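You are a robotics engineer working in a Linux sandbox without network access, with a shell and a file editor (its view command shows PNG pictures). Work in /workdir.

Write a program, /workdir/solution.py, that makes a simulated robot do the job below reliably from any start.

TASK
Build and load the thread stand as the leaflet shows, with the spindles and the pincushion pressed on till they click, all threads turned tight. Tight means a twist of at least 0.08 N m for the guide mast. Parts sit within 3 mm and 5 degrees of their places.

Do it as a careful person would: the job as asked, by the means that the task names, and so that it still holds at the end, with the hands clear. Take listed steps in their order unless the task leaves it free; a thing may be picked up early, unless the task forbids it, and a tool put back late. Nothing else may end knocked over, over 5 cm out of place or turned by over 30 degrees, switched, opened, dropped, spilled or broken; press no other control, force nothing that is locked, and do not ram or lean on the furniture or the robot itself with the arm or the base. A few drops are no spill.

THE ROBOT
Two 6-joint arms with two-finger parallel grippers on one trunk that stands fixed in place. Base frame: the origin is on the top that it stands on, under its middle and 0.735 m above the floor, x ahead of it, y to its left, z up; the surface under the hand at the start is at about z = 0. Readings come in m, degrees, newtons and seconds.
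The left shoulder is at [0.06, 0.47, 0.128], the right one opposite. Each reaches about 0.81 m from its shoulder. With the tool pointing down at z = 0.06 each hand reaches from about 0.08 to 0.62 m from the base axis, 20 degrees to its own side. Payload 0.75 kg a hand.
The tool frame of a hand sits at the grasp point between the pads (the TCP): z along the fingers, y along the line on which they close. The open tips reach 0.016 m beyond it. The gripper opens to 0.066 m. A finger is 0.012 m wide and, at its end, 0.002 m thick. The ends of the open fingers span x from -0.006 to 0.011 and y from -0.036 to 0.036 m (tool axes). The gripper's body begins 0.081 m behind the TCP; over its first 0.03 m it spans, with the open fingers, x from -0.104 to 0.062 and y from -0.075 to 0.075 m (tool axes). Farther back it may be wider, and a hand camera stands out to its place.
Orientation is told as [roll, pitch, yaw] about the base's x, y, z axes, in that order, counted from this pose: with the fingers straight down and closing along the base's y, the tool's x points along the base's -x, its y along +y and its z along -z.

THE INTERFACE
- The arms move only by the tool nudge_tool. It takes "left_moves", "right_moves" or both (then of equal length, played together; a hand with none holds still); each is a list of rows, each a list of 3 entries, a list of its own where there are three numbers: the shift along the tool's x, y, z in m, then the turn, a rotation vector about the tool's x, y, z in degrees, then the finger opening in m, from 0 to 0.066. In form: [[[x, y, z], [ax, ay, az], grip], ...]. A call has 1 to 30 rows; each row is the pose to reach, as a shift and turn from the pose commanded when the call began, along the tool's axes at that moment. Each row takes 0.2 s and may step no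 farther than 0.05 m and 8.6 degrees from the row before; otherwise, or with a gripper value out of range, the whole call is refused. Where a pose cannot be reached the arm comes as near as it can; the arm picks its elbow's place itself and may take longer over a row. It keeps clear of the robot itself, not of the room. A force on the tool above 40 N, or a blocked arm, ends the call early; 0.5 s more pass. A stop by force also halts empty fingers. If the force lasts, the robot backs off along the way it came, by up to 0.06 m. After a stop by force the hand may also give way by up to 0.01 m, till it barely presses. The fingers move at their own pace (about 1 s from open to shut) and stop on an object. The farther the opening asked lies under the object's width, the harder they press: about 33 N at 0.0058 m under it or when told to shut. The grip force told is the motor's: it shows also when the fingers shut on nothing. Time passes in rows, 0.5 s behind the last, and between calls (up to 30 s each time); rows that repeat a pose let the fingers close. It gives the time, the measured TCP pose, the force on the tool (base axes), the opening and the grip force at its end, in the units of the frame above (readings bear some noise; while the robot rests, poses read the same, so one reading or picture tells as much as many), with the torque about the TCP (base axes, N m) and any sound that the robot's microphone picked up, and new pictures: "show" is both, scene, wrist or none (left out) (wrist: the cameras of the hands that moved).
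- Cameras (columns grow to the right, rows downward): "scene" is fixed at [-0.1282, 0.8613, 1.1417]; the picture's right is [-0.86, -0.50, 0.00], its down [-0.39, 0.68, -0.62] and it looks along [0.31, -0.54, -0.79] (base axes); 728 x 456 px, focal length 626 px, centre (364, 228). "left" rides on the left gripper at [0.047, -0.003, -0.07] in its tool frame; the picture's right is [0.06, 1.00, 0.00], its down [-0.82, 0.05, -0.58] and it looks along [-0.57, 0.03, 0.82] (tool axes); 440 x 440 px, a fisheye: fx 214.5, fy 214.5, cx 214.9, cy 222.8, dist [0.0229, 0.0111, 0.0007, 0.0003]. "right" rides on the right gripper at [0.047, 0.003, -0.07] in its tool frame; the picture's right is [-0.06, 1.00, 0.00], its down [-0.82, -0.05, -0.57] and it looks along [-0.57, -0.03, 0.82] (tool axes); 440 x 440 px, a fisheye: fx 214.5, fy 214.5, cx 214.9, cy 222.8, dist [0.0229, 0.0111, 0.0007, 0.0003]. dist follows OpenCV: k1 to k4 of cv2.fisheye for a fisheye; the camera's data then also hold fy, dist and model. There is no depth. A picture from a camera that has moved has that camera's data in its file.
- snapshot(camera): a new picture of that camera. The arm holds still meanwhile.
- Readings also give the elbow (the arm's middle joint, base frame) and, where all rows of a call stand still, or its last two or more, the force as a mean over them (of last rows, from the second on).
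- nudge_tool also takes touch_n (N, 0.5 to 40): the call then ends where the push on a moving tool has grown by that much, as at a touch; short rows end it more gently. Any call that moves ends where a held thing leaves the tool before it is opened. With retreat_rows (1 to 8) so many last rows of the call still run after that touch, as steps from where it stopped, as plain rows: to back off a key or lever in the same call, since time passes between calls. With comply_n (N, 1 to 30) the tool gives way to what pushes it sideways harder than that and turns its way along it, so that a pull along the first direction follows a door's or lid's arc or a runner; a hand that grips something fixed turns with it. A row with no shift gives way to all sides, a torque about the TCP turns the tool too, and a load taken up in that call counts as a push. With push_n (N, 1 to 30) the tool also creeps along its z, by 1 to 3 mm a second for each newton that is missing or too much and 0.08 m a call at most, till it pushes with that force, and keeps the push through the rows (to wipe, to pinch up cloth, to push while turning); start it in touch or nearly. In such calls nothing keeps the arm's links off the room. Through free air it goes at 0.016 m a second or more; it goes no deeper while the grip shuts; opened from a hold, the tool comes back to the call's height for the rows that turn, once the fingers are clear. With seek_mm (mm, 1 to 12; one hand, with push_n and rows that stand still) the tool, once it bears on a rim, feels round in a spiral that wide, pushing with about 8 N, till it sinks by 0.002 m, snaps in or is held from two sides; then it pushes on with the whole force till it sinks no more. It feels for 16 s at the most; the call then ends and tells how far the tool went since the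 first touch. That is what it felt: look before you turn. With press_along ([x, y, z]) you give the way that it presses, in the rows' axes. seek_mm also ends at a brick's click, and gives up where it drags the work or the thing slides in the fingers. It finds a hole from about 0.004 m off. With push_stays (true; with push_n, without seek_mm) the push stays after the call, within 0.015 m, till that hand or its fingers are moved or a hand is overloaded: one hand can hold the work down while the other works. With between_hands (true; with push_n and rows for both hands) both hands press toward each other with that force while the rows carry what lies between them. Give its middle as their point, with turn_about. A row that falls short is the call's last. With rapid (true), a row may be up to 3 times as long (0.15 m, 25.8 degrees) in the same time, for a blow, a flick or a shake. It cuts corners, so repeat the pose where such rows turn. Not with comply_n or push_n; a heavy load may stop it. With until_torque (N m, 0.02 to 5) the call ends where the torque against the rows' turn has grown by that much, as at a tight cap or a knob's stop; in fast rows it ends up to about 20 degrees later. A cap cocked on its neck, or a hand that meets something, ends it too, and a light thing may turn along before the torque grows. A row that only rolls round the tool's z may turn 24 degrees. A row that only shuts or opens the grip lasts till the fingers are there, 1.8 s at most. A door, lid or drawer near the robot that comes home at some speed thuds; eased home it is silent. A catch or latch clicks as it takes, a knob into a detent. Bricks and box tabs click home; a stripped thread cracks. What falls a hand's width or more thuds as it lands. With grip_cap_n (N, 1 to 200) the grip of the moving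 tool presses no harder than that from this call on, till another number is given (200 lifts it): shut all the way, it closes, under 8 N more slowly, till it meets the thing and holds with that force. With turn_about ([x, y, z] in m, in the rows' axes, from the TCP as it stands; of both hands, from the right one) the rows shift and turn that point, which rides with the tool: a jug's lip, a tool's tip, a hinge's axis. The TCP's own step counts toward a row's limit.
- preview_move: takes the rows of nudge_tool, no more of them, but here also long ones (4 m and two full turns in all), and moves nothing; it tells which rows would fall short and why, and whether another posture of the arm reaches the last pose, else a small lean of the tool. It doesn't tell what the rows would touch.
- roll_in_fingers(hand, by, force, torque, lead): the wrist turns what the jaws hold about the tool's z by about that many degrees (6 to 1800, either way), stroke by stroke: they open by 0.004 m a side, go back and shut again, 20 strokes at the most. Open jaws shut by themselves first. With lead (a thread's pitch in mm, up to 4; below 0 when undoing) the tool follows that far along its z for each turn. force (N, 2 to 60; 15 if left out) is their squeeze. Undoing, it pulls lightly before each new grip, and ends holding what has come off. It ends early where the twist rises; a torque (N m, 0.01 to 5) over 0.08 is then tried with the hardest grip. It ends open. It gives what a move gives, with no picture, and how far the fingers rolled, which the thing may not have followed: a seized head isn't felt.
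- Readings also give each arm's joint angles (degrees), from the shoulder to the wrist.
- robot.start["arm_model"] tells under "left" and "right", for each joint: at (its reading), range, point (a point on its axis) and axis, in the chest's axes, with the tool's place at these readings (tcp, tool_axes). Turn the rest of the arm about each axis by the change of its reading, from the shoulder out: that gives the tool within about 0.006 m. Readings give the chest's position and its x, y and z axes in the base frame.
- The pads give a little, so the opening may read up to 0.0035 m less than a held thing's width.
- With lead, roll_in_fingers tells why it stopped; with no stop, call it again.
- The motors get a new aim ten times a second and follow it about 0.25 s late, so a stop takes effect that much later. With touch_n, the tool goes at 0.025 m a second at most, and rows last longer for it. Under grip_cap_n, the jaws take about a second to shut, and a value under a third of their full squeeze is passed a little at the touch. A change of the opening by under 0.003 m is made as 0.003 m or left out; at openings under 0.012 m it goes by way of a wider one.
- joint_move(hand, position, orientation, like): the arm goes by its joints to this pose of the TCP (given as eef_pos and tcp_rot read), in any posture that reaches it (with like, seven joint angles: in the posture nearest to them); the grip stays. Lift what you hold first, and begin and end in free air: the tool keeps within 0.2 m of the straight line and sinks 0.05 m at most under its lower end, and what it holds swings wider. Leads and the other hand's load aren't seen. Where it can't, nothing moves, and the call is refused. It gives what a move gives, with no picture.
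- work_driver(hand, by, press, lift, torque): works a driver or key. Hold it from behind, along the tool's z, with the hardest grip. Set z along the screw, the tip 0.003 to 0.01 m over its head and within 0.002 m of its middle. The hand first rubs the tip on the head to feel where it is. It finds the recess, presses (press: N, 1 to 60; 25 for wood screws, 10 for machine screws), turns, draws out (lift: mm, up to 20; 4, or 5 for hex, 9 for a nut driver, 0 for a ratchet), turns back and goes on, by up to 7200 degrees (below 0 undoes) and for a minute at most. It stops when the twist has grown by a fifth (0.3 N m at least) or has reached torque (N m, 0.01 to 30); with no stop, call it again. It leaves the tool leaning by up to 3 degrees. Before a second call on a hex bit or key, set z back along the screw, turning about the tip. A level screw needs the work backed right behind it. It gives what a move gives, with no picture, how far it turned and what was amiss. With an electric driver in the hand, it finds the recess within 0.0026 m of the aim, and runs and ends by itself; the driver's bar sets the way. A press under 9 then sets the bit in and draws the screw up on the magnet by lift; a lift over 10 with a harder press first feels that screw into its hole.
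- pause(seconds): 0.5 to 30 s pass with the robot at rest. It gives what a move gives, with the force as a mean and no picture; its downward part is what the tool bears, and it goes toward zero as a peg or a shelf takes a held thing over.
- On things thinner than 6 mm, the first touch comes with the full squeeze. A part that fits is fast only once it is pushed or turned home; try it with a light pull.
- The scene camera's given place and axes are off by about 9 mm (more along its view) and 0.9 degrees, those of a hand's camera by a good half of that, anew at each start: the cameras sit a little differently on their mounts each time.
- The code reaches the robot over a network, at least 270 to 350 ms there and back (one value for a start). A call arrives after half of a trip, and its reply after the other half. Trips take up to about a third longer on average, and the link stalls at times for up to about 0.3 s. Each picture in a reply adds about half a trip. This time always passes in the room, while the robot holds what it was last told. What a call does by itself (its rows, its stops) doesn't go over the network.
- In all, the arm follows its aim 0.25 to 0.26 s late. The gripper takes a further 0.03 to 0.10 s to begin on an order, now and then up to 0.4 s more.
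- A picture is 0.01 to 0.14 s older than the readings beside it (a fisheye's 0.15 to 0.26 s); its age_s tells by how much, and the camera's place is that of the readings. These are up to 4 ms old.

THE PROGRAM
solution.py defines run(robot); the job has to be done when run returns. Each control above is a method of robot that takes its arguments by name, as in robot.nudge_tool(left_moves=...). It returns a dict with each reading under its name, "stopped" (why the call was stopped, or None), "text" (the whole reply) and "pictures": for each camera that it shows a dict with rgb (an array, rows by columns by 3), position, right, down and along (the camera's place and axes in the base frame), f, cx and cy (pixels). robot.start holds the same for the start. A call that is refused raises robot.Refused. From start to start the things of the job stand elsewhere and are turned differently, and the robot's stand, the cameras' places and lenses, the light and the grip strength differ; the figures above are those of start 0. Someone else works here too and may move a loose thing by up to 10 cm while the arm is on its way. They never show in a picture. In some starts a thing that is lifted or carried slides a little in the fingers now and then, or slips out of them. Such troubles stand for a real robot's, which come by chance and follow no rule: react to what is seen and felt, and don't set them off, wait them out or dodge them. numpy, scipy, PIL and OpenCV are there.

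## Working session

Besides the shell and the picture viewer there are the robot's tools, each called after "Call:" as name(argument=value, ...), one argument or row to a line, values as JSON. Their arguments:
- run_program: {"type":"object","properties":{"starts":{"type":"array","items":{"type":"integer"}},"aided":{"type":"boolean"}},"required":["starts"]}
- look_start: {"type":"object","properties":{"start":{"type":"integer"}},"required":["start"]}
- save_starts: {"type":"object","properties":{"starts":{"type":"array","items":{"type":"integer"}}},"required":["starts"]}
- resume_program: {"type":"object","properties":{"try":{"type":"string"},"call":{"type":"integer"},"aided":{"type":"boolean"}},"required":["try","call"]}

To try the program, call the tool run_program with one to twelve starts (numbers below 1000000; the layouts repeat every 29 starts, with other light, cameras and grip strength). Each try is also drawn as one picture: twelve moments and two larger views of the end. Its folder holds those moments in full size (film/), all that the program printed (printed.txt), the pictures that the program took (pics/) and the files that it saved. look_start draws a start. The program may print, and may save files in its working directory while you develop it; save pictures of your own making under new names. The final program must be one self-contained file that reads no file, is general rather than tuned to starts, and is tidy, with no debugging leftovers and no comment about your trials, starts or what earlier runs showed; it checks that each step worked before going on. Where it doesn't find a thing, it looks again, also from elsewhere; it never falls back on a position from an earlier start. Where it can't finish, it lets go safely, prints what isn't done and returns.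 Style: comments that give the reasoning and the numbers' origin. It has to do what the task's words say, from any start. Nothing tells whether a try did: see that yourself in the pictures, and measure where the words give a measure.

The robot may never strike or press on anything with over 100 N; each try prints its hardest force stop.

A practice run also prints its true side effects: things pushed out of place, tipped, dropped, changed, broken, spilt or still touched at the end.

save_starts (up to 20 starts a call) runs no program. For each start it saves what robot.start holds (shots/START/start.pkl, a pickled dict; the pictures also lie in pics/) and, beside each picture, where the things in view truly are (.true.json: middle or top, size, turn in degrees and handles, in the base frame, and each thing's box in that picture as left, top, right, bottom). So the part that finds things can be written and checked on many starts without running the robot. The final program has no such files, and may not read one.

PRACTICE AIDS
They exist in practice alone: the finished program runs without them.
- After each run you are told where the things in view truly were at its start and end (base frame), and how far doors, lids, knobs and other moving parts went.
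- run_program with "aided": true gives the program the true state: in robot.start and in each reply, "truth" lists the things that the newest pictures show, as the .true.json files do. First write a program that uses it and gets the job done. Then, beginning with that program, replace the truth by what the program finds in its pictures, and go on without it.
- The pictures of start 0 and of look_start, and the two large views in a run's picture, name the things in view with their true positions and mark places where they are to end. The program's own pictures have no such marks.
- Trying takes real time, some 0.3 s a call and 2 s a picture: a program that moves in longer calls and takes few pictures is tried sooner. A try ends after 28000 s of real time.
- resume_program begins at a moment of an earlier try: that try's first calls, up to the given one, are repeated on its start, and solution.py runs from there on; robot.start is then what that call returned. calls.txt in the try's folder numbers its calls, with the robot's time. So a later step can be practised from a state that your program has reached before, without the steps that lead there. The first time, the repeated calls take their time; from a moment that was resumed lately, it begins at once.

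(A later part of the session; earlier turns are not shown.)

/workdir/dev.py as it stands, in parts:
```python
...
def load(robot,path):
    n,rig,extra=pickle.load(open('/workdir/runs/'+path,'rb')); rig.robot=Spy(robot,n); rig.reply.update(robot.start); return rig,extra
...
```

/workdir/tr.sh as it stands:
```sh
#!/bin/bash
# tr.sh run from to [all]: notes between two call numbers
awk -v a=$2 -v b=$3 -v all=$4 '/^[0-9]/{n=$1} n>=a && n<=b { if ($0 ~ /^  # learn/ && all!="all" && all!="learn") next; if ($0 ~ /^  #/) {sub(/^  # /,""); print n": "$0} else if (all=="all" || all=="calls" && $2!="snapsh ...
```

```bash
cd /workdir && cat pk.py t50.py; python3 pk.py 030_start7 | tail -60
```

```text
"""pk.py RUN [a b]: compact story of a try"""
import sys,re
import numpy as np
run=sys.argv[1]; a,b=(map(int,sys.argv[2:4]) if len(sys.argv)>3 else (0,10**6)); n=0; out=[]
def nums(s): return [float(x) for x in re.findall(r'-?\d+\.?\d*',s)]
for l in open(f'/workdir/runs/{run}/trace.txt'):
    if l[0].isdigit():
        n=int(l.split()[0])
        if a<=n<=b:
            m=re.search('heard: (.*)',l)
            if m: out.append('<%s@%d>'%(m[1].strip()[:30],n))
            if 'STOP' in l and 'as much as was asked' not in l and 'torque asked' not in l: out.append('STOP@%d(%s)'%(n,l.split('STOP:')[1][:70]))
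        continue
    if not a<=n<=b: continue
    w=l[4:].split(); k=w[0] if w else ''
    if k=='peck':
        out.append('%.0f'%nums(l.split('sunk')[1])[0])
    elif k=='pick': out.append('| %d %s'%(n,''.join(x[:3].capitalize() for x in l[9:].split('[')[0].split()[:-1])+l[9:].split('[')[0].split()[-1][0].upper()+w[-1]))
    elif k=='TROUBLE': out.append('!!%d %s'%(n,' '.join(w[1:])))
    elif k=='press': out.append('P%s'%w[1])
    elif k=='down': out.append('d%.0f'%nums(l)[2])
    elif k=='seated': out.append('seat%.1f/%s'%(np.linalg.norm(nums(l)[:3]),w[-1][1:]))
    elif k=='top' and nums(l)[0]>1.5: out.append('top%.0f'%nums(l)[0])
    elif k=='aside': out.append('| aside')
    elif k=='slid': out.append('| %d slid %s'%(n,re.sub(r'\s+',' ',l[9:]).strip()))
    elif k=='twists': out.append('tw%s'%np.round(nums(l),2))
    elif k=='reach': out.append('reach%s'%re.sub(r'\s+',' ',l[l.index('['):]).strip())
    elif k=='in' and (max(map(abs,nums(l)[:6]))>2.5 or nums(l)[-1]<.5): out.append('IH%s'%re.sub(r'\s+',' ',l[l.index('['):]).strip())
print(' '.join(out))
import cv2,sys,glob,numpy as np
run=sys.argv[1]; x,y,w,h=map(int,sys.argv[2].split(',')); ims=[]
for n in sys.argv[4:]:
    f=glob.glob(f'runs/{run}/ov_{int(n):04d}_*')[0]; im=cv2.imread(f)[y:y+h,x:x+w].copy(); cv2.putText(im,n,(5,20),0,.6,(0,255,255),2); ims.append(im)
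c=int(sys.argv[3])
while len(ims)%c: ims.append(ims[0]*0)
cv2.imwrite('v/m.png',np.vstack([np.hstack(ims[i:i+c]) for i in range(0,len(ims),c)]))
| aside | 52 GuiBarL0 | aside | 82 ConHolL0 STOP@121(stopped in row 6 (left hand): the held thing left the tool; the comman) | 129 slid [286.94 166.56] -93.40181701617956 True | 143 MasL0 IH[-1.8 -0. -0.2 -0.1 -2.8 0. ] 0.54 0.54 5 d-4 STOP@193(stopped in row 2 (left hand): the torque grew by the amount asked; the) tw[-0.09 -0.12 -0.15 -0.21] | 212 MasL0 5 d-4 STOP@259(stopped in row 4 (left hand): the torque grew by the amount asked; the) tw[-0.14 -0.14 -0.23 -0.14] | 281 PinR20 7 <snap@312> P8 d-0 | 328 SpiL0 -0 8 <snap@370> P8 d-1 | 385 SpiL0 -0 7 <snap@439> P8 d-1 | 454 SpiL0 -1 -1 top2 -1 -1 1 top3 7 P8 <snap@579> P12 d-1 | 594 ConHolL0 -0 7 d-2 seat2.9/.65 | 661 ConHolL10 IH[ 0.4 -0.2 -3.3 0.1 1.1 -0. ] 0.66 0.66 -1 -1 -1 -1 -1 -1 -1 <pop@755> !!755 a part under it came loose reach[0.02 0.32 0.01] 0.59 reach[-0.23 0.4 -0.01] 0.74 <snap@786> P8 | 798 ConHolL0 <pop@816> <snap@817> 1 <pop@818> !!818 a part under it came loose reach[0.17 0.43 0.04] 0.62 reach[0.04 0.36 0.1 ] 0.64 <snap@853> | 866 ConHolL0 <pop@880> <snap@884> <pop@888> 8 d-2 seat2.7/.65 reach[ 0.3 -0.11 0.05] 0.62 reach[0.43 0.07 0.1 ] 0.59 <snap@923> | 936 ConHolL10 8 <pop@963> d-0 seat2.7/.61 reach[-0.05 -0.48 -0. ] 0.57 reach[-0.26 -0.32 0.13] 0.58 P8 <snap@994> P13 | aside | 1008 BluConR10 !!1035 the blue cone is no longer where it was !!1046 the blue cone is no longer where it was !!1057 the blue cone is no longer where it was !!1068 the blue cone is no longer where it was !!1079 the blue cone is no longer where it was !!1090 the blue cone is no longer where it was !!1098 the blue cone is no longer where it was !!1109 the blue cone is no longer where it was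 !!1120 the blue cone is no longer where it was !!1131 the blue cone is no longer where it was
```

```bash
cd /workdir && ./tr.sh 030_start7 995 1060 | cut -c1-200 | head -50; ls runs/030_start7 | grep ov_10 | head -30; cat runs/030_start7/printed.txt | tail -5
```

```text
996: checkpoint step5_996 996
996: fetch blue cone None inf/0.0
996: aside blue cone right [538. -393.34 45.5 ] [160. -20. 0.] 1.3
999: sight blue cone [0.11 1.79 0. ] tilt 0 merit 0.66
1001: sight blue cone [0.71 -0.01 0. ] tilt 0 merit 0.49
1008: pick blue cone right [0.52 -0.36 1.05] lean 10
1011: in hand blue cone [0.7 -0.2 0.1 -0.3 0.8 0. ] 0.54 0.54
1013: in hand blue cone [0.1 0. 0.2 -0.2 -2.1 0. ] 0.50 0.60
1015: in hand blue cone [-0. 0. 0.1 -0.1 -0.1 -0. ] 0.65 0.65
1026: put down blue cone [0.51 -1.46 1.75]
1030: sight blue cone [-1.99 0.76 0. ] tilt 0 merit 0.55
1030: fetch blue cone left 0.3/0.0
1033: sight blue cone [0.72 0.76 0. ] tilt 0 merit 0.46
1035: sight blue cone [0.05 0.37 0. ] tilt 0 merit 0.39
1035: TROUBLE the blue cone is no longer where it was
1035: checkpoint trouble9_1035 1035
1040: found blue cone [157.64 -17.1 36.5 ] tilt 0 merit 0.44
1043: found blue cone [157.43 -16.65 36.5 ] tilt 0 merit 0.50
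1043: fetch blue cone left 0.3/0.0
1046: sight blue cone [1.22 0.01 0. ] tilt 0 merit 0.42
1046: TROUBLE the blue cone is no longer where it was
1046: checkpoint trouble9_1046 1046
1051: found blue cone [157.75 -17.32 36.5 ] tilt 0 merit 0.42
1054: found blue cone [157.5 -16.83 36.5 ] tilt 0 merit 0.48
1054: fetch blue cone left 0.3/0.0
1057: sight blue cone [1.23 0.32 0. ] tilt 0 merit 0.42
1057: TROUBLE the blue cone is no longer where it was
1057: checkpoint trouble9_1057 1057
ov_1001_blue_cone.jpg
ov_1011_blue_cone.jpg
ov_1013_blue_cone.jpg
ov_1015_blue_cone.jpg
ov_1030_blue_cone.jpg
ov_1033_blue_cone.jpg
ov_1035_blue_cone.jpg
ov_1046_blue_cone.jpg
ov_1057_blue_cone.jpg
ov_1068_blue_cone.jpg
ov_1079_blue_cone.jpg
ov_1090_blue_cone.jpg
ov_1098_blue_cone.jpg
blue cone: the blue cone is no longer where it was
blue cone: the blue cone is no longer where it was
blue cone: the blue cone is no longer where it was
GAVE UP the blue cone is no longer where it was
calls 1134 cpu 157 t 1980.7
```

```bash
cd /workdir && python3 -c "
import cv2;print(cv2.imread('runs/030_start7/ov_1001_blue_cone.jpg').shape)"; python3 t50.py 030_start7 0,0,880,880 3 1001 1011 1015 1030 1033 1035; python3 -c "
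import cv2;im=cv2.imread('v/m.png');print(im.shape);cv2.imwrite('v/m.png',cv2.resize(im,None,fx=1700/im.shape[1],fy=1700/im.shape[1],interpolation=cv2.INTER_AREA))"; cat src/p2_edges.py
```

```text
(880, 880, 3)
(1760, 2640, 3)
# ----------------------------------------------------------------------------
# Pictures, and fitting the outlines of known shapes to their edges.
#
# An outline is an array with a row for each edge point, in the shape's frame:
# the point, the edge's direction, the outward direction, a weight for red, green
# and blue (the weighted colour rises outward), and 1 where it may also fall.
# ----------------------------------------------------------------------------
DARKER = (0.33, 0.33, 0.33, 0)
BRIGHTER = (-0.33, -0.33, -0.33, 0)
ANY_SHADE = (0.33, 0.33, 0.33, 1)
PROFILE_STEP = 0.5  # px between the samples across an edge
EDGE_FLOOR = 0.02  # relative change per px that grain and soft shadows stay under
# Straight edges fit best with the lens's centre this many px off the given one.
CENTRE_OFFSET = np.array([-0.2, -0.9])


class View:
    """A hand camera's picture, with the readings that belong to it."""

    def __init__(self, hand, picture, width, nominal_mount):
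        self.hand, self.width, self.rgb = hand, width, picture["rgb"]
        self.focal = np.array([picture["f"], picture["fy"]])
        self.centre = np.array([picture["cx"], picture["cy"]]) + CENTRE_OFFSET
        self.dist = np.array(picture["dist"])
        self.read = camera_of(picture) @ inverse(nominal_mount)
        self.joints = joints_for(hand, self.read)
        self.tool = self.camera = None  # true poses, set by the calibration
        self.jitter = np.eye(4)  # what the calibration's model leaves over in this picture
        self.free = np.ones(self.rgb.shape[:2], np.uint8)
        self.white = np.ones(3)

    def _radius_factor(self, angle):
        return 1 + angle**2 * np.polyval(self.dist[::-1], angle**2)

    def project(self, points):
        """Pixels of points in the camera's frame (OpenCV's fisheye model)."""
        points = np.asarray(points, float)
        aside = np.hypot(points[..., 0], points[..., 1]) + 1e-12
        angle = np.arctan2(aside, points[..., 2])
        scale = angle * self._radius_factor(angle) / aside
        return points[..., :2] * scale[..., None] * self.focal + self.centre

    def pixels(self, points):
        return self.project(apply(inverse(self.camera), points))

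    def ray(self, pixel):
        flat = (np.asarray(pixel, float) - self.centre) / self.focal
        angle = radius = norm(flat) + 1e-9
        for _ in range(8):
            angle = radius / self._radius_factor(angle)
        return self.camera[:3, :3] @ np.r_[flat / radius * np.sin(angle), np.cos(angle)]

    def at_height(self, pixel, z):
        ray = self.ray(pixel)
        return self.camera[:3, 3] + ray * (z - self.camera[2, 3]) / min(ray[2], -1e-3)

    def shows(self, pixels):
        """Which pixels lie in the picture and are not covered."""
        index = np.round(pixels).astype(int)
        limit = np.array(self.free.shape[::-1]) - 3
        inside = ((index >= 3) & (index < limit)).all(-1)
        index = np.clip(index, 0, limit)
        return inside & (self.free[index[..., 1], index[..., 0]] > 0)

    def colours(self, pixels):
        grid = np.atleast_2d(pixels).astype(np.float32)
        grid = grid if grid.ndim == 3 else grid[None]
        found = cv2.remap(self.rgb.astype(np.float32), grid[..., 0], grid[..., 1],
                          cv2.INTER_LINEAR, borderMode=cv2.BORDER_REPLICATE)
        return found.reshape(np.shape(pixels)[:-1] + (3,))

    def uncover(self):
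        """Everything inside the fisheye's image circle (67 degrees) counts as seen."""
        self.free[:] = 0
        cv2.circle(self.free, tuple(np.int32(self.centre)), int(1.17 * self.focal[0]), 1, -1)

    def cover_fingers(self):
        for side in (1, -1):
            corners = FINGER_SHADOW * [1, side, 1] + [0, side * self.width / 2, 0]
            rim = np.vstack([np.linspace(a, b, 10) for a, b in zip(corners, np.roll(corners, -1, 0))])
            cv2.fillPoly(self.free, [np.int32(np.round(self.pixels(apply(self.tool, rim))))], 0)

    def cover(self, points, free=0):
        """Leave out the part of the picture that the hull of these points takes up; or take it in."""
        local = apply(inverse(self.camera), points)
        local = local[local[:, 2] > 0]
        if len(local) > 2:
            hull = cv2.convexHull(np.int32(np.round(self.project(local))))
            cv2.fillConvexPoly(self.free, hull, free)
            cv2.polylines(self.free, [hull], True, free, 15 if free else 3)


def camera_of(picture):
    u, _, v = np.linalg.svd(np.c_[picture["right"], picture["down"], picture["along"]])
    return pose(picture["position"], u @ v)


def line_edge(a, b, outward, look, count):
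    a, b = np.array(a, float), np.array(b, float)
    points = a + (b - a) * ((np.arange(count) + 0.5) / count)[:, None]
    return np.hstack([points, np.tile(np.r_[unit(b - a), outward, look], (count, 1))])


def ring_edge(centre, radius, look, count):
    angle = np.arange(count) * 2 * np.pi / count
    outward = np.c_[np.cos(angle), np.sin(angle), 0 * angle]
    return np.hstack([centre + radius * outward, np.cross(UP, outward), outward,
                      np.tile(look, (count, 1))])


def slab_edges(eye, half, bottom, top, side_look, top_look, spacing):
    """A slab's silhouette: the lower edge of a side that faces the eye, else the upper one."""
    edges = []
    for axis, sign in itertools.product((0, 1), (1, -1)):
        outward, along = sign * np.eye(3)[axis], half[1 - axis] * np.eye(3)[1 - axis]
        facing = sign * eye[axis] > half[axis]
        middle = half[axis] * outward + UP * (bottom if facing else top)
        edges.append(line_edge(middle - along, middle + along, outward, side_look if facing else top_look,
                               max(3, int(2 * half[1 - axis] / spacing))))
    return np.vstack(edges)


def any_shade(outline):
    """The outline for a close fit: a colour's edge lies inside a shaded or shiny rim."""
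    return lambda eye: outline(eye) * np.r_[np.ones(12), 0] + np.r_[np.zeros(12), 1]


def edge_profiles(view, in_camera, outline, reach):
    """For the outline's visible points: how strongly the picture shows such an edge at each
    offset up to reach px, and how that offset changes with a twist of the shape."""
    edges = outline(inverse(in_camera)[:3, 3])
    edges = edges[view.shows(view.project(apply(in_camera, edges[:, :3])))]
    if not len(edges):
        return np.zeros((0, int(2 * reach / PROFILE_STEP) + 1)), np.zeros((0, 6))
    points, tiny = edges[:, :3], 1e-5
    pixel = view.project(apply(in_camera, points))
    slope = np.stack([view.project(apply(in_camera, points + tiny * e)) - pixel
                      for e in np.eye(3)], -1) / tiny
    along = unit(np.einsum("nij,nj->ni", slope, edges[:, 3:6]))
    normal = along[:, ::-1] * [1, -1]
    normal *= np.sign(np.einsum("ni,nij,nj->n", normal, slope, edges[:, 6:9]))[:, None]
    by_shift = np.einsum("ni,nij->nj", normal, slope)
    margin = 4
    offsets = np.arange(-reach - margin, reach + margin + 0.01, PROFILE_STEP)
    grid = pixel[:, None] + offsets[:, None] * normal[:, None]
    samples = view.colours(np.vstack([grid + k * along[:, None] for k in (-1.2, 0, 1.2)]))
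    samples = samples.reshape(3, len(points), -1, 3).mean(0) / view.white
    # Dividing by the local level makes an edge in shadow count as much as one in the light.
    change = (gaussian_filter1d(samples, 1.4, axis=1, order=1) / PROFILE_STEP
              / (gaussian_filter1d(samples.mean(2, keepdims=True), 8, axis=1) + 12))
    strength = np.einsum("nsc,nc->ns", change, edges[:, 9:12])
    strength = np.where(edges[:, 12:13] > 0, np.sqrt((change**2).mean(2)), strength) * view.shows(grid)
    cut = int(margin / PROFILE_STEP)
    return strength[:, cut:-cut], np.hstack([by_shift, np.cross(points, by_shift)])


def nearest_edges(strength, reach):
    """The offset and strength of each profile's best peak, nearer ones preferred."""
    offsets = np.arange(-reach, reach + 0.01, PROFILE_STEP)
    peak = (strength[:, 1:-1] > strength[:, :-2]) & (strength[:, 1:-1] >= strength[:, 2:])
    merit = peak * np.maximum(strength[:, 1:-1], 0) * np.exp(-(offsets[1:-1] / reach) ** 2)
    rows, best = np.arange(len(strength)), merit.argmax(1) + 1
    a, b, c = (strength[rows, best + k] for k in (-1, 0, 1))
    found = merit.max(1) > 0
    fine = np.where(found, (a - c) / np.minimum(2 * (a - 2 * b + c), -1e-9), 0)
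    return offsets[best] + PROFILE_STEP * fine, b * found


Fit = namedtuple("Fit", "z weight found seen")


def fit_outlines(pairs, place, size, search=True):
    """Find the unknowns z (a priori standard normal) for which the outlines lie on the edges.

    pairs are (view, outline); place(z) gives each shape's pose in its view's camera frame.
    Gives z, its inverse covariance, and for each pair how many points were found and seen.
    """
    def linearise(z):
        poses, tiny = place(z), 1e-3
        back = [inverse(p) for p in poses]
        steps = np.array([[b @ p for b, p in zip(back, place(z + tiny * e))] for e in np.eye(size)])
        twists = np.concatenate([steps[..., :3, 3], steps[..., [2, 0, 1], [1, 2, 0]]], -1)
        return twists.transpose(1, 2, 0) / tiny

    def measure(z, reach):
        parts = [edge_profiles(view, p, outline, reach) for (view, outline), p in zip(pairs, place(z))]
        owner = np.concatenate([np.full(len(s), i) for i, (s, _) in enumerate(parts)]).astype(int)
        return (np.vstack([s for s, _ in parts]),
                np.vstack([j @ t for (_, j), t in zip(parts, twists)]), owner)

    z = np.zeros(size)
    twists = linearise(z)
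    for spread in (1.0, 0.3) if search else ():
        _, jacobian, _ = measure(z, 1)
        if len(jacobian) < 6:
            break
        doubt = spread * np.percentile(np.linalg.norm(jacobian, axis=1), 80)
        if doubt < 1.2:
            break
        reach = int(np.clip(2.5 * doubt, 4, 45))
        strength, jacobian, _ = measure(z, reach)
        z = z + search_edges(strength, jacobian, reach, z, spread)
        twists = linearise(z) if spread == 1.0 else twists
    for reach in (4, 3, 2):
        strength, jacobian, owner = measure(z, reach)
        offset, height = nearest_edges(strength, reach)
        trust, step = np.clip(height / EDGE_FLOOR - 1, 0, 2) / 2, np.zeros(size)
        for scale in (0.6 * reach, 0.4 * reach, 0.8):
            # Neighbouring points err alike, so each counts as if it were 0.7 px uncertain.
            weight = trust / (1 + ((offset - jacobian @ step) / scale) ** 2) ** 2 / 0.7**2
            normal = jacobian.T @ (jacobian * weight[:, None]) + np.eye(size)
            step = np.linalg.solve(normal, jacobian.T @ (weight * offset) - z)
        z = z + step
    good = (trust > 0) & (abs(offset - jacobian @ step) < 1.0)
    return Fit(z, normal, np.bincount(owner, good, len(pairs)), np.bincount(owner, None, len(pairs)))


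def rough_merits(view, poses, edges):
    """From 0 to 1 for each of many poses in the camera's frame: how well these edge points lie,
    to within a few pixels, on edges that run their way."""
    rgb = np.float32(view.rgb / view.white)
    level = cv2.GaussianBlur(rgb.mean(2), (0, 0), 4) + 12
    down, right = (gaussian_filter(rgb, (0.8, 0.8, 0), order=order) for order in ((1, 0, 0), (0, 1, 0)))
    # Doubling a slope's angle makes rising and falling edges alike.
    slopes = gaussian_filter(((right + 1j * down) ** 2).mean(2) / level**2, 1.2)
    pixel, ahead = (view.project(points @ poses[:, :3, :3].transpose(0, 2, 1) + poses[:, None, :3, 3])
                    for points in (edges[:, :3], edges[:, :3] + 1e-4 * edges[:, 3:6]))
    column, row = np.moveaxis(np.clip(pixel.round().astype(int), 0, len(slopes) - 1), -1, 0)
    across = -(slopes[row, column] / np.exp(2j * np.angle((ahead - pixel) @ [1, 1j]))).real
    return np.where(view.shows(pixel), np.tanh(np.sqrt(np.maximum(across, 0)) / (2 * EDGE_FLOOR)), 0.4).mean(1)


def search_edges(strength, jacobian, reach, z, spread):
    """The step of z that puts the most points on an edge, by ever narrower random trials."""
    rng = np.random.default_rng(0)
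    _, gain, ways = np.linalg.svd(jacobian, full_matrices=False)
    ways = ways[: max(1, int((gain > 0.5 * np.sqrt(len(jacobian))).sum()))]
    moves, rows = jacobian @ ways.T, np.arange(len(jacobian))
    merit = np.tanh(np.maximum(strength, 0) / (3 * EDGE_FLOOR))
    mean, factor = np.zeros(len(ways)), spread * np.eye(len(ways))
    for _ in range(7):
        blur = max(1.0, 0.3 * np.median(np.linalg.norm(moves @ factor, axis=1)) / PROFILE_STEP)
        soft = gaussian_filter1d(maximum_filter1d(merit, int(blur) | 1, axis=1), 0.6 * blur, axis=1)
        soft[:, [0, -1]] = 0
        trials = mean + rng.standard_normal((800, len(ways))) @ factor.T
        index = np.clip(((trials @ moves.T + reach) / PROFILE_STEP + 0.5).astype(int), 0, soft.shape[1] - 1)
        score = 60 * soft[rows, index].mean(1) - 0.5 * ((trials @ ways + z) ** 2).sum(1)
        best = trials[np.argsort(-score)[:30]]
        mean = best.mean(0)
        factor = np.linalg.cholesky(1.4 * np.atleast_2d(np.cov(best.T)) + 1e-8 * np.eye(len(ways)))
    return mean @ ways
```

View /workdir/v/m.png

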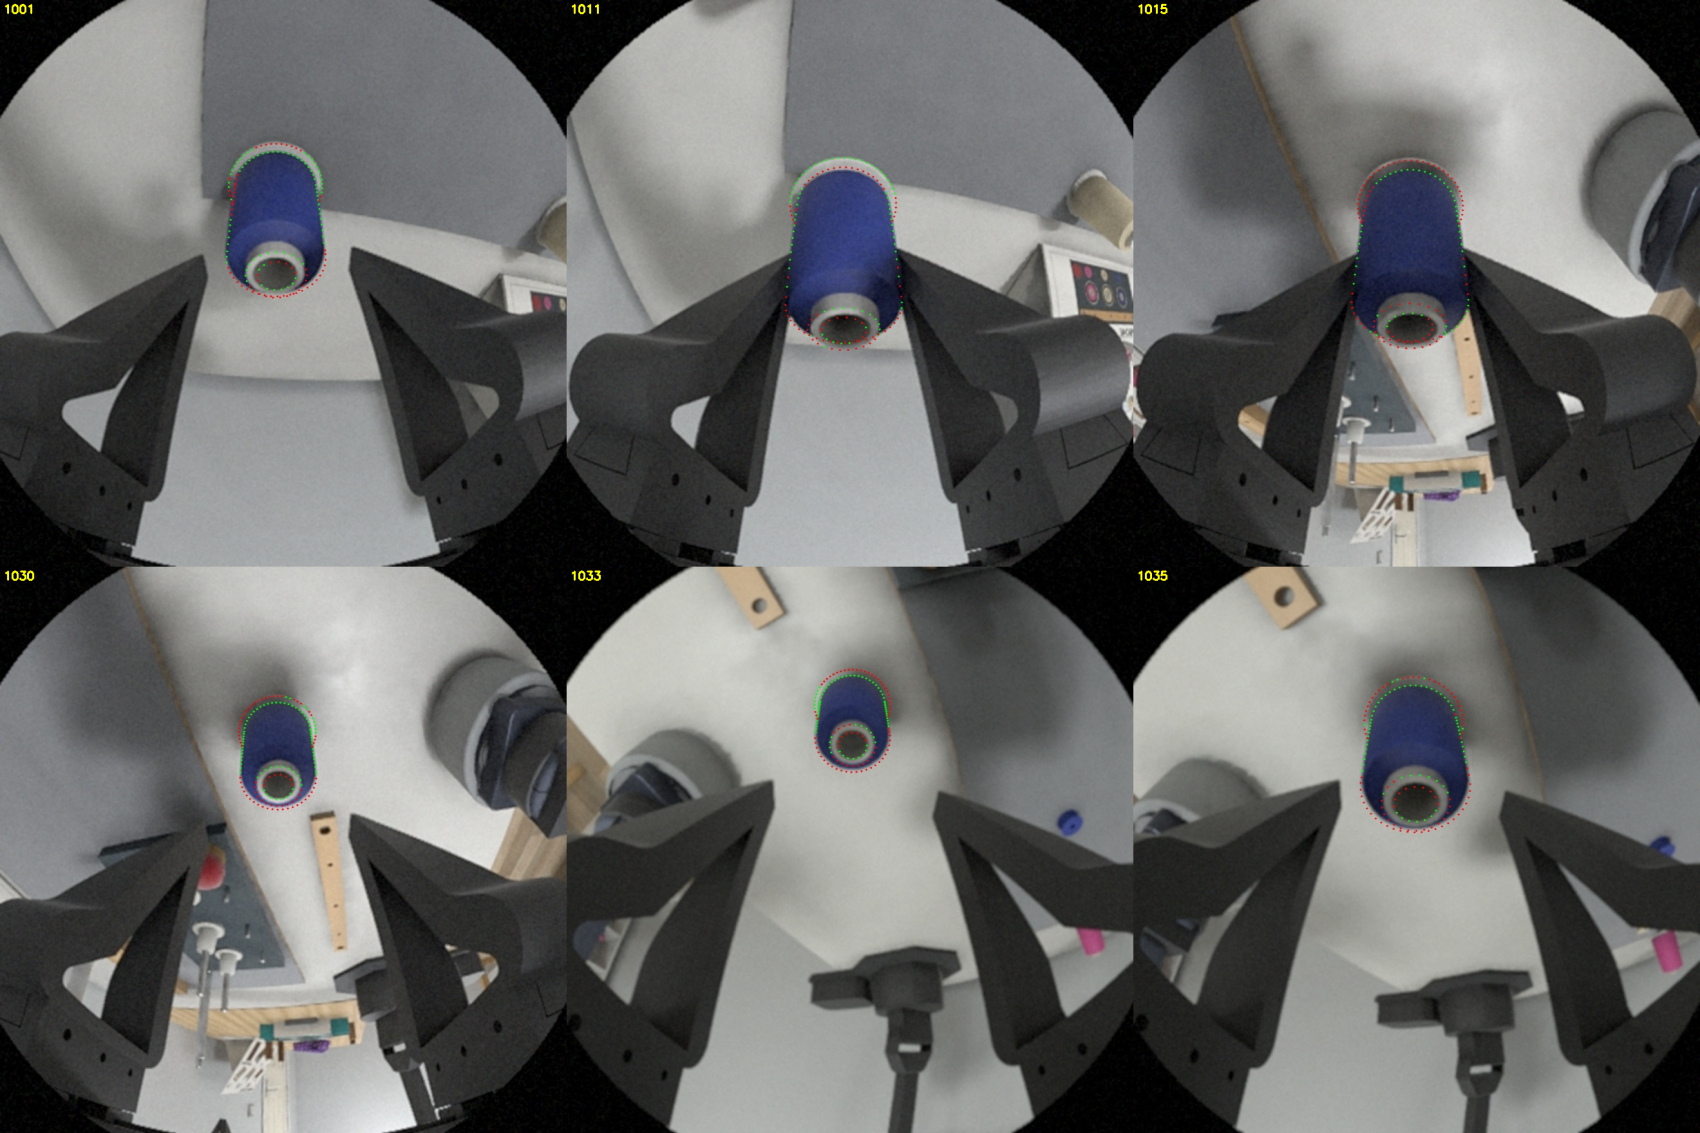

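```bash
cd /workdir && ls runs/030_start7/pics | sed -n '1,3p;$p'; ls runs/030_start7/pics | grep -E '^(1001|1011|1015|1035)' ; cat dev.py | head -150; cat t56.py; ls v/rec_*
```

```text
000_left.json
000_left.png
000_right.json
999_left.png
1001_left.json
1001_left.png
"""development helpers: load the parts, draw fits"""
import glob,sys,pickle,time,os
os.environ['OMP_NUM_THREADS']='1'; os.environ['OPENBLAS_NUM_THREADS']='1'
for _f in sorted(glob.glob('/workdir/src/p*.py')): exec(compile(open(_f).read(),_f,'exec'),globals())
np.set_printoptions(precision=2,suppress=True,linewidth=200)
def overlay(view,items,k=2,crop=None,mask=False,gamma=.75):
    """items: (pose in world, outline)"""
    im=cv2.resize(view.rgb,None,fx=k,fy=k,interpolation=cv2.INTER_CUBIC); im=np.uint8(255*(im/255)**gamma)
    if mask: m=cv2.resize(view.free,None,fx=k,fy=k,interpolation=cv2.INTER_NEAREST)==0; im[m,2]=np.minimum(im[m,2],215)+40
    for M,outline in items:
        C=inverse(view.camera)@M; E=outline(inverse(C)[:3,3]); uv=view.project(apply(C,E[:,:3])); ok=view.shows(uv)
        if not ok.any(): continue
        st,_=edge_profiles(view,C,outline,2); d,h=nearest_edges(st,2)
        for q,g in zip(uv[ok],(h>EDGE_FLOOR)&(abs(d)<1)):
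            cv2.circle(im,tuple(np.int32((q+.5)*k*16-8)),14,(0,255,0) if g else (255,0,0),-1,cv2.LINE_AA,4)
    if crop is not None: x,y,w=[int(c*k) for c in crop]; im=cv2.getRectSubPix(im,(2*w,2*w),(x,y))
    return im
def sheet(ims,cols,out='/workdir/v/m.png'):
    h=max(i.shape[0] for i in ims); w=max(i.shape[1] for i in ims)
    ims=[cv2.copyMakeBorder(np.ascontiguousarray(i),0,h-i.shape[0],0,w-i.shape[1],0) for i in ims]
    while len(ims)%cols: ims.append(np.zeros_like(ims[0]))
    cv2.imwrite(out,np.vstack([np.hstack(ims[i:i+cols]) for i in range(0,len(ims),cols)])[:,:,::-1])

# ---------------- harness
import copy,json
class Spy:
    """wraps the robot: counts and logs calls (without pixels), keeps the truth"""
    def __init__(s,robot,n=0,verbose=True):
        s.r=robot; s.start=robot.start; s.n=n; s.Refused=robot.Refused; s.truth={}; s.verbose=verbose
        s.f=open('log.pkl','wb'); s.t=open('trace.txt','w'); s.rec('start',{},robot.start)
    def rec(s,name,k,r):
        q=dict(r); q.pop('arm_model',None)
        q['pictures']={c:dict(p,rgb=cv2.imencode('.png',p['rgb'])[1]) for c,p in (r.get('pictures') or {}).items()}
        pickle.dump((s.n,name,k,q),s.f); s.f.flush()
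        txt=' '.join(l for l in r.get('text','').split('\n') if not l.startswith(('left_','right_','chest','t:','left joints allow','right joints allow','stops so far','hardest press')))
        kk={a:(len(b) if a.endswith('moves') else b) for a,b in k.items()}
        h='left' if 'left_moves' in k or k.get('hand')=='left' else 'right'
        rd='' if 't' not in r else 't%.1f %s %s F%s T%s w%.1f f%.0f'%(r['t'],np.array(r[h+'_eef_pos'])*1e3,r[h+'_tcp_rot'],r[h+'_ft_force'],r[h+'_wrist_torque'],r[h+'_width']*1e3,r[h+'_finger_force'])
        print(s.n,name,kk,rd,'STOP:'+r['stopped'] if r.get('stopped') else '',txt if name!='snapshot' else '',file=s.t,flush=True)
    def note(s,*a): print('  #',*a,file=s.t,flush=True)
    def __getattr__(s,name):
        f=getattr(s.r,name)
        def g(**k):
            r=f(**k); s.n+=1; s.rec(name,k,r); return r
        return g
def read_log(folder):
    f=open(folder+'/log.pkl','rb'); L=[]
    while True:
        try: n,name,k,r=pickle.load(f)
        except EOFError: return L
        for p in r['pictures'].values(): p['rgb']=cv2.imdecode(p['rgb'],1)
        L.append((n,name,k,r))
def save(rig,name,**extra):
    r=rig.robot; rig.robot=None; rep=rig.reply; rig.reply={k:v for k,v in rep.items() if k not in('pictures','arm_model')}
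    pickle.dump((r.n,rig,extra),open(f'cp_{name}.pkl','wb')); rig.robot=r; rig.reply=rep; r.note('checkpoint',name,r.n)
def load(robot,path):
    n,rig,extra=pickle.load(open('/workdir/runs/'+path,'rb')); rig.robot=Spy(robot,n); rig.reply.update(robot.start); return rig,extra
def start_no(): return int(os.getcwd().split('start')[-1])
def truth0(s):
    allt={}
    for c in ['scene','left','right']:
        for t in json.load(open(f'/workdir/shots/{s%29}/pics/000_{c}.true.json'))['things']: allt[(t['name'],tuple(t['centre']))]=t
    return [t for k,t in sorted(allt.items())]
def side_view(v,origin,xdir,ydir,xr,yr,k=6,grid=10,gamma=.7):
    """rectify onto a plane: ranges in mm, k px/mm, y up"""
    xs=np.arange(xr[0],xr[1],1/k); ys=np.arange(yr[1],yr[0],-1/k); X,Y=np.meshgrid(xs,ys)
    uv=v.pixels(np.array(origin)+MM*(X[...,None]*np.array(xdir)+Y[...,None]*np.array(ydir))).astype(np.float32)
    im=cv2.remap(v.rgb,uv[...,0],uv[...,1],cv2.INTER_CUBIC); im=np.uint8(255*(im/255)**gamma); o=im.copy()
    for x in range(int(np.ceil(xr[0]/grid))*grid,xr[1],grid): c=int((x-xr[0])*k); cv2.line(o,(c,0),(c,9999),(0,255,255),1); cv2.putText(im,str(x),(c+2,12),0,.35,(255,255,0))
    for y in range(int(np.ceil(yr[0]/grid))*grid,yr[1],grid): c=int((yr[1]-y)*k); cv2.line(o,(0,c),(9999,c),(0,255,255),1); cv2.putText(im,str(y),(0,c-2),0,.35,(255,255,0))
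    return cv2.addWeighted(im,.8,o,.2,0)
def survey_log(s,run='020'):
    L=read_log(f'/workdir/runs/{run}_start{s}'); cal=Calibration(L[0][3]); V=[]; rep=dict(L[0][3])
    for n,name,k,r in L[1:]:
        rep.update(r)
        if name=='snapshot' and k['camera']!='scene': h=k['camera']; v=View(h,r['pictures'][h],rep[h+'_width'],cal.mount[h]); cal.locate(v); V.append(v)
    return cal,V
SURVEYS=(0,1,2,6,7,11,13,16,22,24,26,28)

# ---------------- running the job in practice
import traceback
def hook(spy):
    def debug(*a):
        if a[0] in('step','trouble'):
            save(a[1],f'{a[0]}{a[2]}_{spy.n}')
        elif a[0]=='picture':
            _,view,M,kind=a; im=overlay(view,[(M,kind.outline)],k=2)
            cv2.imwrite(f'ov_{spy.n:04d}_{kind.name.replace(" ","_")}.jpg',im[:,:,::-1])
        elif a[0]=='learn': spy.note(*a)
        elif a[0]=='note': spy.note(*a[1:])
    return debug
def main(robot,resume=None,until=None):
    global DEBUG
    t0=time.process_time()
    if resume:
        b,extra=load(robot,resume)
    else: b=Builder(Spy(robot))
    DEBUG=hook(b.robot)
    try:
        if not resume:
            b.search(b.survey()); save(b,f'found_{b.robot.n}')
        if until: del STEPS[until:]; CLICKING[:]=[n for n in CLICKING if n<until] or [0]
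        b.build(); print('DONE')
    except Trouble as t: print('GAVE UP',t)
    except Exception: print(traceback.format_exc()[-900:])
    if not until: b.clear_hands()
    print('calls',b.robot.n,'cpu %.0f'%(time.process_time()-t0),'t',b.reply['t'])
import copyreg
def kind_by_name(n): return next(k for k in [*PARTS,PLATE,EASEL,POST,HAND,FOOT] if k.name==n)
copyreg.pickle(Kind,lambda k:(kind_by_name,(k.name,)))
class End(Exception): pass
class Replay:
    """gives the recorded replies of a try, whatever is asked"""
    Refused=End
    def __init__(s,folder,n=0,stop=10**9,quiet=True):
        s.L=read_log('/workdir/runs/'+folder); s.start=s.L[0][3]; s.L=[e for e in s.L[1:] if e[0]>n]; s.n=n; s.stop=stop; s.quiet=quiet
    def note(s,*a):
        if not s.quiet: print('  #',*a)
    def __getattr__(s,name):
        def g(**k):
            if not s.L or s.n>=s.stop: raise End()
            s.n,nm,kk,r=s.L.pop(0); assert nm==name,(s.n,nm,name); return r
        return g
def views_from(b,folder,calls):
    """views of recorded snapshots, located with b's calibration"""
    rep={}; V=[]
    for n,name,k,r in read_log('/workdir/runs/'+folder):
        rep.update(r)
        if name=='snapshot' and n in calls:
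            h=k['camera']; v=View(h,r['pictures'][h],rep[h+'_width'],b.calibration.mount[h]); v.white=b.white[h]; b.calibration.locate(v); v.n=n; V.append(v)
    return V
def cp(path):
    return pickle.load(open(glob.glob('/workdir/runs/'+path)[-1],'rb'))[1]
from dev import *
P=pickle.load(open('parts025.pkl','rb')); A=ANY_SHADE
def fit_shape(name,make,theta,names,skip=(),iters=5,ctxs=('sight','sight_load','seated')):
    theta=np.array(theta,float); obs=[dict(o) for o in P if name in o['kind'] and o['ctx'] in ctxs and o['n']+(1000 if o['run'][-1]=='4' else 0) not in skip]
    for o in obs:
        o['p0']=o['pose'].copy()
        if o['ctx']=='seated': o['pose']=pose(o['pose'][:3,3]*[1,1,0]+[0,0,.023])
    def refit(S,o,k=1):
        v,M=o['view'],o['pose']; C=inverse(v.camera)
        if o['ctx']=='sight_load':
            pad=v.tool@pose(PAD); sp=k*np.array([2*MM,.5*MM,2*MM,.3*DEG,2*DEG,0]); g=lambda z:pad@from_twist(sp*z)@inverse(pad)@M
        else: g=lambda z:shifted(M,k*np.array([2,2,.2])*MM*z[:3])
        return g(fit_outlines([(v,S.outline)],lambda z:[C@g(z)],6,False).z)
    def score(t,re=False):
        S=make(*t); s=0
        for o in obs:
            M=refit(S,o,.5) if re else o['pose']
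            st,_=edge_profiles(o['view'],inverse(o['view'].camera)@M,S.outline,1); s+=np.tanh(np.maximum(st[:,1:4].mean(1),0)/.1).mean() if len(st) else 0
        return s/len(obs)
    for it in range(iters):
        S=make(*theta)
        for o in obs: o['pose']=refit(S,o)
        for j in range(len(theta)):
            step=(.6,.4,.3,.2,.15,.1)[it]; c=[theta+np.eye(len(theta))[j]*step*k for k in(-2,-1,0,1,2)]; theta=c[int(np.argmax([score(t,True) for t in c]))]
        print(dict(zip(names.split(),theta.round(1).tolist())),'%.3f'%score(theta,True),flush=True)
    for o in obs:
        if o['ctx']=='sight_load': H=inverse(o['view'].tool)@o['pose']; print(o['n'],H[:3,3]/MM,'pitch %.1f'%(np.arctan2(H[0,2],-H[2,2])/DEG),end='; ')
    print(); return theta
if __name__=='__main__':
    fit_shape('cushion',lambda rb,hb,r,h,zc:Round([(rb,0),(rb,hb),(rb-2,hb)]+[(r*np.cos(a),zc+h*np.sin(a)) for a in np.linspace(-.3,1.4,7)],A),[15.2,11,16.5,11,17],'rb hb r h zc',skip=(227,233,239,245))
v/rec_030_start8.pkl
```

```bash
cd /workdir && cat > t75.py <<'E'
import cv2,sys,glob,numpy as np
# raw crops: t75.py scale cols run:call:x,y,w,h ...
k=float(sys.argv[1]); c=int(sys.argv[2]); ims=[]
for a in sys.argv[3:]:
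    run,n,box=a.split(':'); x,y,w,h=map(int,box.split(','))
    f=[g for g in glob.glob(f'runs/{run}/pics/{int(n):03d}_*.png') if 'scene' not in g][0]
    im=cv2.resize(cv2.imread(f)[y:y+h,x:x+w],None,fx=k,fy=k,interpolation=cv2.INTER_CUBIC); im=np.uint8(255*(im/255)**.7); cv2.putText(im,n,(5,20),0,.6,(0,255,255),2); ims.append(im)
while len(ims)%c: ims.append(ims[0]*0)
cv2.imwrite('v/m.png',np.vstack([np.hstack(ims[i:i+c]) for i in range(0,len(ims),c)]))
E
ls runs/030_start7/pics | sort -n | tail -100 | tr '\n' ' ' | cut -c1-600
```

```text
928_left.json 928_left.png 930_left.json 930_left.png 932_left.json 932_left.png 934_left.json 934_left.png 966_left.json 966_left.png 968_left.json 968_left.png 970_left.json 970_left.png 987_left.json 987_left.png 989_left.json 989_left.png 999_left.json 999_left.png 1001_left.json 1001_left.png 1003_left.json 1003_left.png 1005_left.json 1005_left.png 1033_left.json 1033_left.png 1036_left.json 1036_left.png 1038_left.json 1038_left.png 1060_right.json 1060_right.png 1062_right.json 1062_right.png 1072_right.json 1072_right.png 1075_right.json 1075_right.png 1077_right.json 1077_right.png 1
```

```bash
cd /workdir && cat > t75.py <<'E'
"""raw crops: t75.py scale cols run:call:x,y,w,h ..."""
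import cv2,sys,pickle,numpy as np
k=float(sys.argv[1]); c=int(sys.argv[2]); ims=[]; cache={}
def pics(run):
    if run not in cache:
        f=open(f'runs/{run}/log.pkl','rb'); cache[run]={}
        while True:
            try: n,name,kk,r=pickle.load(f)
            except EOFError: break
            if name=='snapshot': cache[run][n]=r['pictures'][kk['camera']]['rgb']
    return cache[run]
for a in sys.argv[3:]:
    run,ns,box=a.split(':'); x,y,w,h=map(int,box.split(','))
    for n in ns.split(','):
        im=cv2.resize(cv2.imdecode(pics(run)[int(n)],1)[y:y+h,x:x+w,::-1],None,fx=k,fy=k,interpolation=cv2.INTER_CUBIC); im=np.uint8(255*(im/255)**.7); cv2.putText(im,n,(5,20),0,.6,(0,255,255),2); ims.append(im)
while len(ims)%c: ims.append(ims[0]*0)
cv2.imwrite('v/m.png',np.vstack([np.hstack(ims[i:i+c]) for i in range(0,len(ims),c)]))
E
ls runs/030_start0 | grep -E 'ov_.*(pink|beige)_cone' | tr '\n' ' ' | sed 's/ov_//g; s/_cone.jpg//g'; python3 t75.py 4 3 030_start7:1001,1011,1035:150,100,130,180
```

```text
1257_beige 1259_beige 1270_beige 1273_beige 1275_beige 1285_beige 1289_beige 1291_beige 1297_beige 1299_beige 1306_beige 1308_beige 1310_beige 1340_beige 1343_pink 1345_pink 1358_pink 1360_pink 1376_pink 1378_pink 1392_pink 1394_pink 1407_pink 1409_pink 1420_pink 1422_pink 1431_pink 1434_pink 1436_pink 1447_pink 1452_pink 1454_pink 1460_pink 1462_pink 1470_pink 1472_pink 1474_pink 1504_pink 
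```

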